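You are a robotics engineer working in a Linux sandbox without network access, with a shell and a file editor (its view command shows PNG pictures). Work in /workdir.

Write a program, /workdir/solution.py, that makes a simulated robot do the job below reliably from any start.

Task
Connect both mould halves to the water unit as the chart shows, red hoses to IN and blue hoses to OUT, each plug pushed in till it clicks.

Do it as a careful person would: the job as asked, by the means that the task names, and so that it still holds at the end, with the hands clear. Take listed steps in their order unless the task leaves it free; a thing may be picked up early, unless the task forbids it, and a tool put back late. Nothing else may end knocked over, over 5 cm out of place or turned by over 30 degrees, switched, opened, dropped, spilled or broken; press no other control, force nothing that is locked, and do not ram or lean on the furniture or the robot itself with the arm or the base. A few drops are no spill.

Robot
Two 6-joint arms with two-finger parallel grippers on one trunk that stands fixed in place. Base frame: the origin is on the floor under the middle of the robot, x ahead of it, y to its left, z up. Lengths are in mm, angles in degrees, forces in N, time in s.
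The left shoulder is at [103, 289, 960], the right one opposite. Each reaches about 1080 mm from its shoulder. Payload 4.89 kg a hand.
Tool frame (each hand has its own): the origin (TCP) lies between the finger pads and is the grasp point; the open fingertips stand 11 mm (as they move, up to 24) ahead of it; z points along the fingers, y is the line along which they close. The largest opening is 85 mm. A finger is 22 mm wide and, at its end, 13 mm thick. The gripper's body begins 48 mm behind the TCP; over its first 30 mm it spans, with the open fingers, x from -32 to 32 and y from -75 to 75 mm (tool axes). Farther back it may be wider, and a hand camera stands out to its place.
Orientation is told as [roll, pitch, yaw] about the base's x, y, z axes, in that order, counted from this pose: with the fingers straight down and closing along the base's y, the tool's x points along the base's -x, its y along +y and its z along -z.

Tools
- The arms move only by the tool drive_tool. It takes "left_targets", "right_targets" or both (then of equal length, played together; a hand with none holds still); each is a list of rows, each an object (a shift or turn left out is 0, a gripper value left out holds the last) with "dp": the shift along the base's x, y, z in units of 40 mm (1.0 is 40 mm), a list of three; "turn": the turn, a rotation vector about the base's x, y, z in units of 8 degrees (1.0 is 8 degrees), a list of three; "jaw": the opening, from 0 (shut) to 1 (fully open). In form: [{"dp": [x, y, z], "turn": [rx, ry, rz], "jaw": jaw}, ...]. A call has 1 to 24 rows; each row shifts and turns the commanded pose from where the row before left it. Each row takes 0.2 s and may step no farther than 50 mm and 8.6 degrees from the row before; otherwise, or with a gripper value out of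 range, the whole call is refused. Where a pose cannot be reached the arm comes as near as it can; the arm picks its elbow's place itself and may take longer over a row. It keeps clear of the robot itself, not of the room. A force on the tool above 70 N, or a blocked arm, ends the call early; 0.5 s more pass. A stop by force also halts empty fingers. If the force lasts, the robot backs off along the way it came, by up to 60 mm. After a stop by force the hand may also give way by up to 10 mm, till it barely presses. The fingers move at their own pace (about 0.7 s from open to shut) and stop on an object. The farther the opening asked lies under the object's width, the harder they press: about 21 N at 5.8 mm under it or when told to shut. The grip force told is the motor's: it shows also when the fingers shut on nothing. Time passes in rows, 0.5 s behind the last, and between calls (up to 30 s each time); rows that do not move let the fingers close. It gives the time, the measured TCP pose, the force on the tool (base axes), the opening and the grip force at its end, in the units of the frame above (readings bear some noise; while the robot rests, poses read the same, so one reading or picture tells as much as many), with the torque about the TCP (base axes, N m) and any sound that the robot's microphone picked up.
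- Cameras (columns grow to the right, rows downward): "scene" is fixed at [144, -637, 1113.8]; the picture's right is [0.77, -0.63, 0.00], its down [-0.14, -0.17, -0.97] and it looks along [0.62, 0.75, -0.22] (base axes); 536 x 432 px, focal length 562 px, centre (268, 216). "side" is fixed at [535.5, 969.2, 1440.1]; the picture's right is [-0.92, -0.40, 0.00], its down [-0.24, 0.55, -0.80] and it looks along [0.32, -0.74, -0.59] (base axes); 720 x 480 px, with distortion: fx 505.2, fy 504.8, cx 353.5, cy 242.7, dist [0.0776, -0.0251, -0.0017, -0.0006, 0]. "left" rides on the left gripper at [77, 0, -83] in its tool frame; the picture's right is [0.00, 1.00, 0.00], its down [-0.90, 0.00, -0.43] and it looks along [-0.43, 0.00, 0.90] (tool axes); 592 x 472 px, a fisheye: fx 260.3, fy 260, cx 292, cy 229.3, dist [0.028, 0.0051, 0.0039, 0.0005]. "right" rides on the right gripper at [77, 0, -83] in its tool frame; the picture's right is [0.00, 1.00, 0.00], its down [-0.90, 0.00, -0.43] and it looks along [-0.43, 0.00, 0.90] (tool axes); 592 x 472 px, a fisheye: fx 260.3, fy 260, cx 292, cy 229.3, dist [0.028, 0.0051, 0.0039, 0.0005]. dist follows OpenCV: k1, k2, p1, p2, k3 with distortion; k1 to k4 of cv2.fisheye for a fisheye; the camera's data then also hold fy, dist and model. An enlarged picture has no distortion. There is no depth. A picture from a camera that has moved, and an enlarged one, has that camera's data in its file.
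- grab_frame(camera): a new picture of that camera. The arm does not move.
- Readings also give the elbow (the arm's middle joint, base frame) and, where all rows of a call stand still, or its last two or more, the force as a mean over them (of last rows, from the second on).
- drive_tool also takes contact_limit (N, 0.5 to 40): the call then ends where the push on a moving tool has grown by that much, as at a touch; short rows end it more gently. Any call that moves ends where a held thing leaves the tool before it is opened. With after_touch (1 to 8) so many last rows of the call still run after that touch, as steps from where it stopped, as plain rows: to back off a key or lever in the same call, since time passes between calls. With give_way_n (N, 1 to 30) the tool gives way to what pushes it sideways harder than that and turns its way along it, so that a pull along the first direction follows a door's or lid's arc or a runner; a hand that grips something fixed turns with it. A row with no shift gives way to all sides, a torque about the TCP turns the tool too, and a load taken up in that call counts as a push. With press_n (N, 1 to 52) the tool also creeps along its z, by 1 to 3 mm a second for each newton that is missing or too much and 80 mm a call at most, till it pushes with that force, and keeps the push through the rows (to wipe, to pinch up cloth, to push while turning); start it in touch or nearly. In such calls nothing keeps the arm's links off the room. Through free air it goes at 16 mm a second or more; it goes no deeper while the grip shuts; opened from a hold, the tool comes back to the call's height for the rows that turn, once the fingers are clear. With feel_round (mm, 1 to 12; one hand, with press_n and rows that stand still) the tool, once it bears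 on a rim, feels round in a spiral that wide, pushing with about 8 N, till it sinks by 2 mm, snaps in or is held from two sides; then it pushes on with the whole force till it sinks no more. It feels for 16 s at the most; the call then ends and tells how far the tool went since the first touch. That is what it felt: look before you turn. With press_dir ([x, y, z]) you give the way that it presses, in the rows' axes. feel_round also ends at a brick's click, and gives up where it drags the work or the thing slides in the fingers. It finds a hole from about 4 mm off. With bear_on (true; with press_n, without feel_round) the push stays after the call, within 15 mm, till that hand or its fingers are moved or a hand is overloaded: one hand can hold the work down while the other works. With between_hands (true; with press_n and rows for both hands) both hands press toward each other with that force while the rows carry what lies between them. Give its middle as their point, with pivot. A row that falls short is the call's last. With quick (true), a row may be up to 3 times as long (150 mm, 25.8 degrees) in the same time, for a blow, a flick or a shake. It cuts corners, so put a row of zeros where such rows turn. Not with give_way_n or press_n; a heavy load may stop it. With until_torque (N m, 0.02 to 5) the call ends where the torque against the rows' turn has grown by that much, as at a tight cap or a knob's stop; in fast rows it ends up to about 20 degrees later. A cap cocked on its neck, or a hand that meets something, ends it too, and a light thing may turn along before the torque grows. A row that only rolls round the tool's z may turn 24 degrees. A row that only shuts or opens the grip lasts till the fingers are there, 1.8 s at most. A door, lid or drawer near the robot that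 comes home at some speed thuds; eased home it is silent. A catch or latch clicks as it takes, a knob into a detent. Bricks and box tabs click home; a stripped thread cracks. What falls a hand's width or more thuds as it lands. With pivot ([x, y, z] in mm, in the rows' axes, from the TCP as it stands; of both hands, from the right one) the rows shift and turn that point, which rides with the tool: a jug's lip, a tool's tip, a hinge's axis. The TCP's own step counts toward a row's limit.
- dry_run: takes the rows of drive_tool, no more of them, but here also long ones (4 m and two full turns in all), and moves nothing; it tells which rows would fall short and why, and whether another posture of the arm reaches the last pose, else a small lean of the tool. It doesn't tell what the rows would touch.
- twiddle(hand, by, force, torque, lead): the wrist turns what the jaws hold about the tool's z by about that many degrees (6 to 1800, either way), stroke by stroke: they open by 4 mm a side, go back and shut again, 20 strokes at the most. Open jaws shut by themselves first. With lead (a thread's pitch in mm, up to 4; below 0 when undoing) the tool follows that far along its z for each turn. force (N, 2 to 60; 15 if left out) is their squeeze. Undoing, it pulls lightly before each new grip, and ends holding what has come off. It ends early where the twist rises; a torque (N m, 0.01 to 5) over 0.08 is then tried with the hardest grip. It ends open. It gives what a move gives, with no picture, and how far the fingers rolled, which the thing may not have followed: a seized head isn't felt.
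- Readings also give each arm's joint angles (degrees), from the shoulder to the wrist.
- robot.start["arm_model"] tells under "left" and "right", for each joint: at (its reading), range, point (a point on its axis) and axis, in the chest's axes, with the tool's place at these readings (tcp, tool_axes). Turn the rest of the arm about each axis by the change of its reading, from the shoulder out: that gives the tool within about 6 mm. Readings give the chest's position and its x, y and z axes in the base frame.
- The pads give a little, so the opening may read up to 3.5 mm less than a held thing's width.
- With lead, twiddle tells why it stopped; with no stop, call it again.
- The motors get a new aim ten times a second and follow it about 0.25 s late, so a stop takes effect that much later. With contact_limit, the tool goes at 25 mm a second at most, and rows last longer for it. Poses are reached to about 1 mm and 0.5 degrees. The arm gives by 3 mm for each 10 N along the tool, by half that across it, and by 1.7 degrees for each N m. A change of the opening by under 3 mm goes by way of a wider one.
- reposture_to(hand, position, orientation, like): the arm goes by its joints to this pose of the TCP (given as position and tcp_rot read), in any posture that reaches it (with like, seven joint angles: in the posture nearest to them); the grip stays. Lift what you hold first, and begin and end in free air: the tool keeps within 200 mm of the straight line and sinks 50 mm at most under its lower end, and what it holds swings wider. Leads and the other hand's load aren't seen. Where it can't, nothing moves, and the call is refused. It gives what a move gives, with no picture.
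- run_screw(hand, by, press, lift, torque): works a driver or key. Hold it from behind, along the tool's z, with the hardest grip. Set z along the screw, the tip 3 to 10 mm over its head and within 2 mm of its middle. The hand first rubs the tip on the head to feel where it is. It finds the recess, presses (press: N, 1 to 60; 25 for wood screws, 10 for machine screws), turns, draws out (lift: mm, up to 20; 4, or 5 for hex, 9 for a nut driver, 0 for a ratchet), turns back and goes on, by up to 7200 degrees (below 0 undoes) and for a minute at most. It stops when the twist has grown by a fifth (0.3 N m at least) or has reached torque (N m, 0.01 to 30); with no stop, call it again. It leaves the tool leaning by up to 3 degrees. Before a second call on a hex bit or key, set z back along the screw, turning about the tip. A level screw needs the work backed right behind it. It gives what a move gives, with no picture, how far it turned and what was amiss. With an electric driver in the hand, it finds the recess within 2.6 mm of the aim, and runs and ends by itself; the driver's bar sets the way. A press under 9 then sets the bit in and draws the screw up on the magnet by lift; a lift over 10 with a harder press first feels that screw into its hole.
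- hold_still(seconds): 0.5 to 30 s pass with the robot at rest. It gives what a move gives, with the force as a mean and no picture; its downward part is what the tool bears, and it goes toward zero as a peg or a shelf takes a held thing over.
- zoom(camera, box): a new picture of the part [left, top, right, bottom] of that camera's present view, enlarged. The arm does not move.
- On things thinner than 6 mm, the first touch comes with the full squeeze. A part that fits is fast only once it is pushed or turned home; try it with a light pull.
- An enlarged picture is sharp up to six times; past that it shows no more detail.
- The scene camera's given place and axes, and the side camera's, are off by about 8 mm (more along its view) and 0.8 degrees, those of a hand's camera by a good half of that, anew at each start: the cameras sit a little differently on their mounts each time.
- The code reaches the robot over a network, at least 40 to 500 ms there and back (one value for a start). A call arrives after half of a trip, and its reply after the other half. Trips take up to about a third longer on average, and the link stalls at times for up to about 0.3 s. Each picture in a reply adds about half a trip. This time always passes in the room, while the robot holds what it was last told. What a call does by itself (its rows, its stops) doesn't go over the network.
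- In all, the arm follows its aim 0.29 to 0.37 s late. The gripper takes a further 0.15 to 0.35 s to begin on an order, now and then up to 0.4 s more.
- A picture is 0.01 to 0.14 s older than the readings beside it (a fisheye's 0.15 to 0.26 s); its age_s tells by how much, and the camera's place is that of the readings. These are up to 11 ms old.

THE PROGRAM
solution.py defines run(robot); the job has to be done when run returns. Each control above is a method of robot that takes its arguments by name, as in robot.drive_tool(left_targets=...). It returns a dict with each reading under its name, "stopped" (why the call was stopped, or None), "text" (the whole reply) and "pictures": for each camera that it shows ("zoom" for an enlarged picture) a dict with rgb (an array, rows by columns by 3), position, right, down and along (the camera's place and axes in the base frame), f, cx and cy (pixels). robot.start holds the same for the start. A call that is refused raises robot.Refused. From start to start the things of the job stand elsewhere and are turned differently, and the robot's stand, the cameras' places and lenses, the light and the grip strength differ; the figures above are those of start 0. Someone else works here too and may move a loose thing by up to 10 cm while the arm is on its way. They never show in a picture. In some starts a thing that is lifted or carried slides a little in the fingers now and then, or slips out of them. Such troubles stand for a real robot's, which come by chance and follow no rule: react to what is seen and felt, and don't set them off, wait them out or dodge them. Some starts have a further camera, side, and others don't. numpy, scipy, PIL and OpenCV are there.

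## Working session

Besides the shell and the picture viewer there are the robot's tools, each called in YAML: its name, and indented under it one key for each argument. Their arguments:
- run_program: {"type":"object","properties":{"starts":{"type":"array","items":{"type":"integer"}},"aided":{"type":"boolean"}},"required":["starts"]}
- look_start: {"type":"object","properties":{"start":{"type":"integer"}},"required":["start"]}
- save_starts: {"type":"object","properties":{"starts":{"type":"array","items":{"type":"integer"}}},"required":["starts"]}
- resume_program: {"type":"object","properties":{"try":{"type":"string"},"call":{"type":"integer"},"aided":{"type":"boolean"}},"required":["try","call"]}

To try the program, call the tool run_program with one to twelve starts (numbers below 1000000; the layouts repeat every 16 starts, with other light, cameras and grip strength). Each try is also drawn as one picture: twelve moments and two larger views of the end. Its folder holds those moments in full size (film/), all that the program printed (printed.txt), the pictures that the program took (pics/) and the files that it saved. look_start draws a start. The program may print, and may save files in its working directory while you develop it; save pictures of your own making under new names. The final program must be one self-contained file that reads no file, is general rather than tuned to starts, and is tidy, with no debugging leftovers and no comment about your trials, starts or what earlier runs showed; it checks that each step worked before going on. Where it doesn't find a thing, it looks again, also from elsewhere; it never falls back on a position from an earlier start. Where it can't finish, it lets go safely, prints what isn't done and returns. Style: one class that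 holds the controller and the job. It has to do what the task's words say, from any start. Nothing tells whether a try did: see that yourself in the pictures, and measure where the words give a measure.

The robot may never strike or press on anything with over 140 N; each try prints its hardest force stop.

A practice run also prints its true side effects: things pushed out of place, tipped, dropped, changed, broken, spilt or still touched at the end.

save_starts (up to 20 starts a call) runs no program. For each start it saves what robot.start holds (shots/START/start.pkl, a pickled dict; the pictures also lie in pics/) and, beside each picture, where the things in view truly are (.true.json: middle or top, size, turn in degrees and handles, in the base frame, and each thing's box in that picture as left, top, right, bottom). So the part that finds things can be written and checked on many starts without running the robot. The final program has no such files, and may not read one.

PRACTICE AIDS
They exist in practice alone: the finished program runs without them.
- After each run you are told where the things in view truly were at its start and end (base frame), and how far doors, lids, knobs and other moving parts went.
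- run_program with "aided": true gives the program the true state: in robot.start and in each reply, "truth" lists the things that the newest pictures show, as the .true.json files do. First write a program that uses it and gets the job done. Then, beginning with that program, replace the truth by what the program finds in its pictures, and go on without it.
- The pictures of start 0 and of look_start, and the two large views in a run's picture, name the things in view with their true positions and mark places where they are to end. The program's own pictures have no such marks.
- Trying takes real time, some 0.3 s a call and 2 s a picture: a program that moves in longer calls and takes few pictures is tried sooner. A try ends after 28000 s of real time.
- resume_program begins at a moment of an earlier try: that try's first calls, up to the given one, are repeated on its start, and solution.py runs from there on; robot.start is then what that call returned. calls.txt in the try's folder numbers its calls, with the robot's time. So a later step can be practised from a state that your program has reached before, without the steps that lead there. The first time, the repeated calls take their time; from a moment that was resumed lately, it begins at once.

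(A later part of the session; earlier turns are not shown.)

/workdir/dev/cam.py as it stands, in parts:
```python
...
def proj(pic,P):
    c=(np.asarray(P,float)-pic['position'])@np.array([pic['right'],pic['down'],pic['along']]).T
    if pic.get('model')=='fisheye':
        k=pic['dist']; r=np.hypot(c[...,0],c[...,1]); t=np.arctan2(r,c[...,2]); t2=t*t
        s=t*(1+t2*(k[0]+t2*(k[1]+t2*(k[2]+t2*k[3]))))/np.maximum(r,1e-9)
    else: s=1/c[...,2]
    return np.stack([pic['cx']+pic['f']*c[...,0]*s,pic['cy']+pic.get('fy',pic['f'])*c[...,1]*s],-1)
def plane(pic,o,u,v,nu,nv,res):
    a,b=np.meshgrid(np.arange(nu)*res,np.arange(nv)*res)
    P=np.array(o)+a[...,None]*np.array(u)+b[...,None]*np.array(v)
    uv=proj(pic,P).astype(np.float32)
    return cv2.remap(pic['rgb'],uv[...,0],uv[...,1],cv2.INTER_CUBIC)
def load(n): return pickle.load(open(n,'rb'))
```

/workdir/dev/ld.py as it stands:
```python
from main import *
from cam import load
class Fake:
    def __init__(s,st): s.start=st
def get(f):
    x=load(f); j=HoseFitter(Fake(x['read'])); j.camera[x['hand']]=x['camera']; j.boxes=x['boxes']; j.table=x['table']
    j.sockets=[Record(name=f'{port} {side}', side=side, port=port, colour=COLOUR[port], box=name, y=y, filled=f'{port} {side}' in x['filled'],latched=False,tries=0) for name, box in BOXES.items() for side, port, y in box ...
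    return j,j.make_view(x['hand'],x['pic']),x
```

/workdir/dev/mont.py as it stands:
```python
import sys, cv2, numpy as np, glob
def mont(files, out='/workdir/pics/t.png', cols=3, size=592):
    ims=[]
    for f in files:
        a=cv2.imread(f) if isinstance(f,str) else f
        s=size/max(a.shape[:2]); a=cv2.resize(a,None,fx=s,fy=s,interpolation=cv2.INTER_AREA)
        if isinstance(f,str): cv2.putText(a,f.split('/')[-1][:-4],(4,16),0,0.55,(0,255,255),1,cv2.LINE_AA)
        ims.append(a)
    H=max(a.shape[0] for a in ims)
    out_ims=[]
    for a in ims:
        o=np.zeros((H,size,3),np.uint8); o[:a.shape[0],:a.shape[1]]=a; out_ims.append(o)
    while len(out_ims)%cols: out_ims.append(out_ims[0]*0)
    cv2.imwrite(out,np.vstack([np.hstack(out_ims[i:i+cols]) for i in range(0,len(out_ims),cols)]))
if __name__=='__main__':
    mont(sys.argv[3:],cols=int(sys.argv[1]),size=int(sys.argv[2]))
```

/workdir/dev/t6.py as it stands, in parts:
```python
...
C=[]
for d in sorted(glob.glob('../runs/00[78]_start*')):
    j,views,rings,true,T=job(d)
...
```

resume_program:
  try: "runs/010_start0"
  call: 9

```text
start 0: the program ran to its end; ended at 231 s after 127 calls; force stops 0; side effects: none; picture: runs/012_start0/film.png
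truly, at the start (base frame, mm): red hose middle [629.0, 321.0, 745.0]; red hose plug middle [699.0, 127.0, 749.0], turned -138.0 degrees; red hose plug middle [673.0, 522.0, 749.0], turned -34.0 degrees; blue hose middle [771.0, 367.0, 745.0]; blue hose plug middle [811.0, 194.0, 749.0], turned -145.0 degrees; blue hose plug middle [831.0, 535.0, 749.0], turned -41.0 degrees; red hose middle [724.0, -90.0, 745.0]; red hose plug middle [781.0, 108.0, 749.0], turned -38.0 degrees; red hose plug middle [780.0, -288.0, 749.0], turned -142.0 degrees; blue hose middle [781.0, -81.0, 745.0]; blue hose plug middle [818.0, 94.0, 749.0], turned -34.0 degrees; blue hose plug middle [844.0, -247.0, 749.0], turned -138.0 degrees
truly, at the end (base frame, mm): red hose middle [629.0, 321.0, 745.0]; red hose plug middle [699.0, 127.0, 749.0], turned -138.0 degrees; red hose plug middle [673.0, 522.0, 749.0], turned -34.0 degrees; blue hose middle [771.0, 367.0, 745.0]; blue hose plug middle [811.0, 194.0, 749.0], turned -145.0 degrees; blue hose plug middle [831.0, 535.0, 749.0], turned -41.0 degrees; red hose middle [724.0, -90.0, 745.0]; red hose plug middle [781.0, 108.0, 749.0], turned -38.0 degrees; red hose plug middle [780.0, -288.0, 749.0], turned -142.0 degrees; blue hose middle [781.0, -81.0, 745.0]; blue hose plug middle [818.0, 94.0, 749.0], turned -34.0 degrees; blue hose plug middle [844.0, -247.0, 749.0], turned -138.0 degrees; water unit middle [948.0, 140.0, 805.0], turned -90.0 degrees; mould half middle [930.0, 377.0, 780.0], turned -92.0 degrees; mould half middle [968.0, -90.0, 780.0], turned -92.0 degrees
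```

```bash
cd /workdir; python3 - <<'E'
import pickle, numpy as np
o=pickle.load(open('runs/012_start0/e.pkl','rb'))
np.set_printoptions(precision=1,suppress=True,linewidth=200)
for ax in (1,2):
    print('axis',ax)
    for i in range(14): print(np.array([e[ax] for _,e,_ in o[1+9*i:10+9*i]]))
E=np.array([e for _,e,_ in o[1:]]).reshape(14,9,3); R=np.array([e for _,_,e in o[1:]]).reshape(14,9,3)
np.set_printoptions(precision=2)
print([t for t,_,_ in o[1:10]]); print(E.mean(0).T); print(E.std(0).T); print(R.std(0).T)
E
```

```text
axis 1
[-0.4  1.2  1.2  1.5  2.4  1.9  1.5  0.4  1.7]
[0.8 2.3 2.2 1.3 0.6 1.8 1.8 1.6 1.2]
[0.7 1.4 1.4 2.9 2.1 1.8 1.7 1.5 0.4]
[ 2.3 -0.2 -0.2  0.9  0.8  2.8  0.9  1.6  2. ]
[2.  2.5 2.5 1.7 0.9 0.  1.1 0.2 1.7]
[ 0.7  0.4  0.4 -0.2  0.7  1.1  0.5  0.2  1.2]
[1.3 1.1 1.1 0.4 0.7 1.9 2.1 3.4 1.6]
[-0.2  0.9  0.9  0.4 -0.4  1.1 -0.4  0.4  1.4]
[1.2 1.  1.  2.2 1.7 1.  0.3 1.7 0.6]
[1.  1.6 1.6 0.7 1.9 0.7 1.7 2.3 1. ]
[0.4 0.7 0.6 0.3 1.4 1.6 2.  0.7 2.2]
[0.9 0.9 0.8 2.2 2.  2.9 0.5 1.5 0.7]
[ 1.9 -0.6 -0.5 -0.6  0.1  0.3  0.3  0.7  2. ]
[ 0.4  0.8  0.7  0.6  2.3  1.8  1.  -0.6  0.3]
axis 2
[ 0.3  1.4  1.4 -0.9 -0.1  1.1  1.  -0.3 -0.1]
[0.1 0.2 0.2 1.4 0.4 1.4 0.5 0.8 2.1]
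[ 1.4 -0.3 -0.4 -0.9 -1.2 -1.   0.4 -0.6 -0.8]
[2.3 1.1 1.1 0.5 1.4 3.2 1.4 2.  0.5]
[1.4 2.6 2.6 2.9 1.7 2.6 2.8 2.4 1.1]
[-0.3  1.3  1.3  0.  -0.2  0.3 -0.   0.8  2.1]
[ 0.7 -0.9 -1.  -1.2  0.1  0.3 -0.8  0.2 -0.4]
[ 0.9 -0.9 -0.9 -0.3  1.3  1.3  1.4  1.3  1. ]
[ 0.8  2.   2.   0.7  1.2  1.   0.6 -0.4  1.8]
[ 1.4  0.7  1.   1.3  0.8  1.3 -0.6  0.1  1.5]
[ 1.7  1.7  1.6  0.6  0.5  0.6 -0.7  0.9  0.6]
[0.8 1.1 1.2 1.5 2.6 2.5 1.2 1.2 1.9]
[ 2.1  0.6  1.   1.7  0.5  0.9 -0.4  1.2  0.6]
[1.6 0.5 0.6 0.6 0.3 0.5 1.6 0.6 1.9]
['away', 'big', 'cl', 's0', 's1', 's2', 's3', 'fwd', 'fwd2']
[[-0.87 -1.06 -1.04 -1.08 -0.89 -0.79 -1.   -0.77 -1.03]
 [ 0.93  1.    0.98  1.03  1.23  1.48  1.08  1.13  1.3 ]
 [ 1.09  0.79  0.84  0.57  0.66  1.15  0.61  0.74  0.99]]
[[0.78 0.86 0.82 0.79 1.   0.77 0.96 1.08 0.7 ]
 [0.75 0.8  0.78 0.95 0.82 0.8  0.74 0.99 0.59]
 [0.72 0.99 1.01 1.1  0.9  1.03 1.01 0.84 0.91]]
[[0.16 0.22 0.23 0.23 0.23 0.23 0.23 0.23 0.22]
 [0.11 0.12 0.11 0.12 0.11 0.12 0.11 0.1  0.11]
 [0.13 0.09 0.1  0.12 0.12 0.1  0.12 0.11 0.1 ]]
```

```bash
cd /workdir; grep -E "CHOSE|SETBACK|hover|enter|fast|ring|held" runs/010_start2/log.txt | cut -c1-200 | head -60; grep -E "CHOSE|hover" runs/010_start0/log.txt | cut -c1-200 | head -18
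```

```text
   8.5 CHOSE RETURN A left room 5.6 free 18.6 open 38 yaw -26 True
  22.4  hover v007 q 0.87 d [4.3, 2.1, -1.2, -0.4, 0.0] at [799.3, 145.0, 748.3, -58.4, 0.0] err [0.7, 1.1, -0.7, -0.4, 0.0] tilt 90
  22.4  SETBACK there is no room for the fingers
  32.4 CHOSE RETURN A left room 6.0 free 18.4 open 38 yaw -26 True
  46.6  hover v010 q 0.86 d [4.0, 3.3, -1.0, -0.6, 0.3] at [799.7, 145.2, 748.5, -58.6, 0.3] err [0.8, 1.6, -0.5, -0.6, 0.3] tilt 90
  46.6  SETBACK there is no room for the fingers
  56.7 CHOSE SUPPLY B left room 33.0 free 27.3 open 28 yaw 50 True
  70.7  hover v013 q 0.92 d [1.9, -2.1, -0.2, 2.8, 0.8] at [752.7, 31.1, 749.3, 52.8, 0.8] err [0.5, -0.5, 0.3, -0.2, 0.8] tilt 90
  86.2  held v014 q 0.83 d [-1.2, 0.1, 0.4, -0.3, 1.0] at [811.2, 63.9, 773.1, -0.6, 0.7] err [-0.8, 0.9, 0.1, -0.6, 0.7] tilt 90
  86.2  ring q 0.97 d [0.3, 1.9, -0.5] at [861.8, 63.4, 772.3, -0.3] tip [-22.6, 0.1, 0.4]
  93.7  enter depth 2.7
  95.8  held v015 q 0.92 d [0.0, -0.0, -0.5, -0.2, -0.4] at [812.1, 61.7, 771.1, -0.2, -0.1] err [0.1, -0.3, 0.1, -0.2, -0.1] tilt 91
  95.8  ring q 0.97 d [1.2, 1.3, -1.3] at [862.7, 62.8, 771.6, -0.3] tip [-22.6, -1.3, -0.4]
  98.4  held v016 q 0.88 d [-0.2, 0.1, 0.1, 0.3, -0.0] at [811.2, 63.5, 772.7, 0.1, -0.1] err [-0.8, 0.5, 0.7, 0.1, -0.1] tilt 91
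  98.4  ring q 0.98 d [-1.0, 0.4, 0.5] at [861.7, 63.2, 772.0, -0.3] tip [-22.5, 0.2, 0.7]
 106.2  enter depth 9.3
 115.7  fast True clicked True
 125.3 CHOSE RETURN A left room 4.0 free 20.0 open 38 yaw -28 True
 139.0  hover v019 q 0.90 d [3.3, 2.8, -0.7, 1.6, 0.3] at [798.2, 144.6, 748.8, -58.4, 0.3] err [0.4, -0.0, -0.2, -0.4, 0.3] tilt 90
 139.0  SETBACK there is no room for the fingers
 149.1 CHOSE RETURN A left room 7.6 free 17.5 open 38 yaw -26 True
 162.6  hover v022 q 0.86 d [3.9, 4.2, -1.6, -0.4, 0.3] at [798.9, 145.6, 747.9, -58.4, 0.3] err [-0.0, 1.1, -1.1, -0.4, 0.3] tilt 90
 162.6  SETBACK there is no room for the fingers
 172.7 CHOSE OUT B right room 9.5 free 24.8 open 33 yaw -68 True
 186.1  hover v025 q 0.98 d [2.5, 3.2, 0.6, 1.6, 0.7] at [836.0, -338.3, 750.1, -50.4, 0.7] err [-1.2, -0.3, 1.1, -0.4, 0.7] tilt 90
 210.4  held v026 q 0.77 d [1.1, 0.3, -0.3, 0.4, 0.5] at [773.4, -94.8, 769.8, 0.3, 0.7] err [-2.6, 1.2, 0.8, -0.7, 0.7] tilt 90
 210.4  ring q 0.97 d [-0.2, 1.1, -0.2] at [823.1, -93.5, 772.4, -0.0] tip [-21.7, -1.2, -2.9]
 212.9  held v027 q 0.83 d [-0.3, 0.0, 0.1, 0.4, 0.3] at [772.5, -93.8, 771.9, 0.2, 0.2] err [-2.5, 0.2, 0.9, 0.2, 0.2] tilt 90
 212.9  ring q 0.96 d [0.3, -0.6, -0.1] at [823.4, -94.0, 772.3, -0.0] tip [-22.9, 0.3, -0.5]
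 221.1  enter depth 8.3
 234.4  fast True clicked True
 243.7 CHOSE RETURN A left room 9.9 free 12.8 open 38 yaw -24 True
 256.6  hover v030 q 0.88 d [3.7, 2.8, -1.5, -1.4, 0.3] at [798.1, 146.4, 748.0, -57.4, 0.3] err [0.3, 1.2, -1.0, -0.4, 0.3] tilt 90
 269.9  held v031 q 0.80 d [3.1, -0.0, -1.0, -1.4, 0.4] at [813.9, 169.9, 769.0, -1.6, 0.9] err [-0.1, -0.1, 0.0, 0.4, 0.9] tilt 90
 269.9  ring q 0.89 d [2.3, 1.0, -1.5] at [864.3, 170.5, 771.3, -0.3] tip [-22.4, -1.5, -2.8]
 272.6  held v032 q 0.82 d [0.8, 0.0, -0.4, -0.0, -0.6] at [815.0, 172.1, 771.1, -0.6, -0.6] err [-0.0, 1.1, 0.1, -0.6, -0.6] tilt 91
 272.6  ring q 0.90 d [-0.1, 0.9, -0.3] at [864.3, 171.5, 771.0, -0.3] tip [-21.3, 0.2, 0.4]
 280.7  enter depth 8.0
 290.6  fast True clicked True
 300.1 CHOSE RETURN B left room 30.2 free 19.7 open 28 yaw 16 True
 312.7  hover v035 q 0.98 d [3.4, -2.5, 0.5, -1.6, 0.9] at [819.9, 114.2, 750.0, 14.4, 0.9] err [-0.3, -0.8, 1.0, -0.6, 0.9] tilt 90
 329.7  held v036 q 0.86 d [0.9, 0.2, -0.3, 0.3, -0.2] at [813.3, 7.3, 771.1, 0.1, 0.1] err [0.3, 0.3, 0.1, 0.1, 0.1] tilt 90
 329.7  ring q 0.90 d [2.9, 1.0, -1.2] at [864.1, 8.5, 771.7, -0.3] tip [-22.8, -1.3, -0.7]
 332.0  held v037 q 0.85 d [-0.2, -0.0, 0.1, 0.3, 0.2] at [812.2, 9.2, 770.6, -0.2, 0.3] err [-0.8, 0.2, -0.4, -0.2, 0.3] tilt 90
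 332.0  ring q 0.93 d [-0.6, 0.5, -0.9] at [863.5, 9.0, 770.9, -0.3] tip [-23.3, -0.1, -0.4]
 340.3  enter depth 8.4
 351.7  fast True clicked True
 361.2 CHOSE SUPPLY A left room 78.4 free 27.2 open 28 yaw -60 True
 373.3  hover v040 q 0.99 d [3.1, 2.4, -0.6, -0.1, 0.8] at [710.8, 108.8, 748.9, -60.1, 0.8] err [-0.8, 0.3, -0.1, -0.1, 0.8] tilt 90
 389.5  held v041 q 0.86 d [-0.7, 0.1, 0.3, -0.7, 1.0] at [810.9, 116.8, 771.4, -1.4, 1.1] err [-0.1, -0.2, 0.4, -0.4, 1.1] tilt 90
 389.5  ring q 0.93 d [1.8, 1.1, -1.3] at [863.5, 116.6, 771.5, -0.3] tip [-24.7, -0.7, -0.6]
 397.4  enter depth 8.1
 408.5  fast True clicked True
 418.0 CHOSE OUT A left room 40.2 free 4.1 open 38 yaw 12 True
 429.9  hover v044 q 0.92 d [1.9, 2.0, -0.2, 1.5, 1.0] at [766.8, 430.0, 749.3, 45.5, 1.0] err [-0.8, 0.9, 1.3, -0.5, 1.0] tilt 90
 429.9  SETBACK there is no room for the fingers
 440.1 CHOSE OUT A left room 41.3 free 4.8 open 38 yaw 12 True
 451.7  hover v047 q 0.93 d [0.8, -2.2, -1.8, 1.4, 1.1] at [767.8, 428.4, 747.7, 45.4, 1.1] err [-1.2, -0.9, -0.3, -0.6, 1.1] tilt 90
 451.7  SETBACK there is no room for the fingers
 461.8 CHOSE IN A left room 42.8 free 4.7 open 24 yaw 58 True
   7.1 CHOSE RETURN A left room 11.0 free 22.4 open 35 yaw -32 True
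  20.4  hover v007 q 0.91 d [4.9, 2.0, -1.4, 0.9, 0.4] at [812.2, 194.0, 748.3, -55.1, 0.4] err [0.7, 1.0, -0.7, -0.1, 0.4] tilt 90
  71.5 CHOSE SUPPLY A left room 119.1 free 28.4 open 28 yaw -52 True
  83.5  hover v014 q 0.98 d [4.6, 0.1, 0.5, 3.8, 0.5] at [699.5, 128.1, 750.2, -48.2, 0.5] err [-0.4, 1.1, 1.2, -0.2, 0.5] tilt 90
 137.3 CHOSE RETURN B left room 4.2 free 3.0 open 26 yaw 46 True
 149.3  hover v020 q 1.00 d [1.5, 0.2, -0.2, 2.5, 0.6] at [817.6, 93.1, 749.4, 56.5, 0.6] err [-0.9, -0.1, 0.4, 0.5, 0.6] tilt 90
 205.8 CHOSE SUPPLY B left room 33.5 free 6.2 open 28 yaw 52 True
 216.9  hover v029 q 0.90 d [2.7, 3.8, -0.2, 0.2, 0.8] at [779.8, 108.0, 749.4, 52.2, 0.8] err [-0.8, 0.9, 0.4, 0.2, 0.8] tilt 90
 257.3 CHOSE OUT A left room 36.2 free 28.4 open 28 yaw 46 True
 269.0  hover v034 q 0.99 d [1.3, 0.7, -0.1, 0.7, 1.0] at [768.3, 482.1, 749.5, 46.7, 1.0] err [0.3, 1.2, 1.5, -0.3, 1.0] tilt 90
 313.4 CHOSE IN A left room 122.0 free 27.8 open 28 yaw 78 True
 324.0  hover v039 q 0.92 d [0.7, -1.5, -0.1, 0.1, 0.8] at [658.3, 480.2, 749.5, 78.1, 0.8] err [-0.7, -0.4, 0.5, 0.1, 0.8] tilt 90
 366.0 CHOSE OUT B right room 70.0 free 0.3 open 28 yaw -46 False
 375.7  hover v043 q 0.95 d [1.4, 0.0, 0.2, -1.6, 0.2] at [766.8, -201.3, 749.8, -47.6, 0.2] err [0.9, -1.0, 1.8, 0.4, 0.2] tilt 90
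 384.3 CHOSE OUT B right room 69.7 free 0.1 open 28 yaw -46 False
 394.0  hover v046 q 0.95 d [1.0, -0.3, 0.1, -1.6, 0.1] at [766.6, -200.7, 749.7, -47.6, 0.1] err [0.2, -0.7, 1.7, 0.4, 0.1] tilt 90
 402.4 CHOSE IN B right room 81.2 free 0.2 open 28 yaw -58 False
 412.2  hover v049 q 0.93 d [1.1, -1.9, 1.1, 2.2, 0.0] at [740.8, -204.3, 750.7, -55.8, 0.0] err [-0.4, -1.1, 1.7, 0.2, 0.0] tilt 90
```

```bash
cd /workdir/dev; cat > show.py <<'E'
import sys
from ld import *
from cam import plane
from mont import mont
def top(f):
    o=[]
    d,n=f.rsplit(':',1); n=int(n)
    for k in (n-1,n):
        x=load('%s/v%03d.pkl'%(d,k)); p=dict(x['pic']); j,v,_=get('%s/v%03d.pkl'%(d,k)); p['position']=v.eye
        yc=x['boxes']['water unit'][1,3]
        o.append(plane(p,[960,yc+520,749],[0,-1,0],[-1,0,0],650,250,1.6))
    im=np.hstack([o[0][:,:325],o[1][:,325:]])[...,::-1].copy()
    cv2.putText(im,f.split('/')[-1],(4,16),0,0.55,(0,255,255),1)
    return im
if __name__=='__main__':
    ims=[]
    for a in sys.argv[1:]:
        if ':' in a: ims.append(top('../runs/'+a))
        else:
            import re
            ims+=[top('../runs/%s:%s'%(a,n)) for n in re.findall(r'jobs v(\d+)',open(f'../runs/{a}/log.txt').read())][:12]
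    mont(ims,cols=3,size=650)
E
python3 show.py 010_start0:{6,13,19,28,33,38,42} 010_start2:{6,18,29,34,39,43,49,55}; grep jobs ../runs/010_start2/log.txt | cut -c1-16 | tr '\n' ' '
```

```text
   8.5 jobs v006   32.4 jobs v009   56.7 jobs v012  125.3 jobs v018  149.1 jobs v021  172.7 jobs v024  243.7 jobs v029  300.1 jobs v034  361.2 jobs v039  418.0 jobs v043  440.1 jobs v046  461.8 jobs v049  522.2 jobs v054  582.1 jobs v059 
```

```bash
cd /workdir/dev; python3 show.py 010_start0:{6,13,19,28,33,38,42} 010_start2:{6,18,29,34,39,43,54,59}
```

```text
(no output)
```

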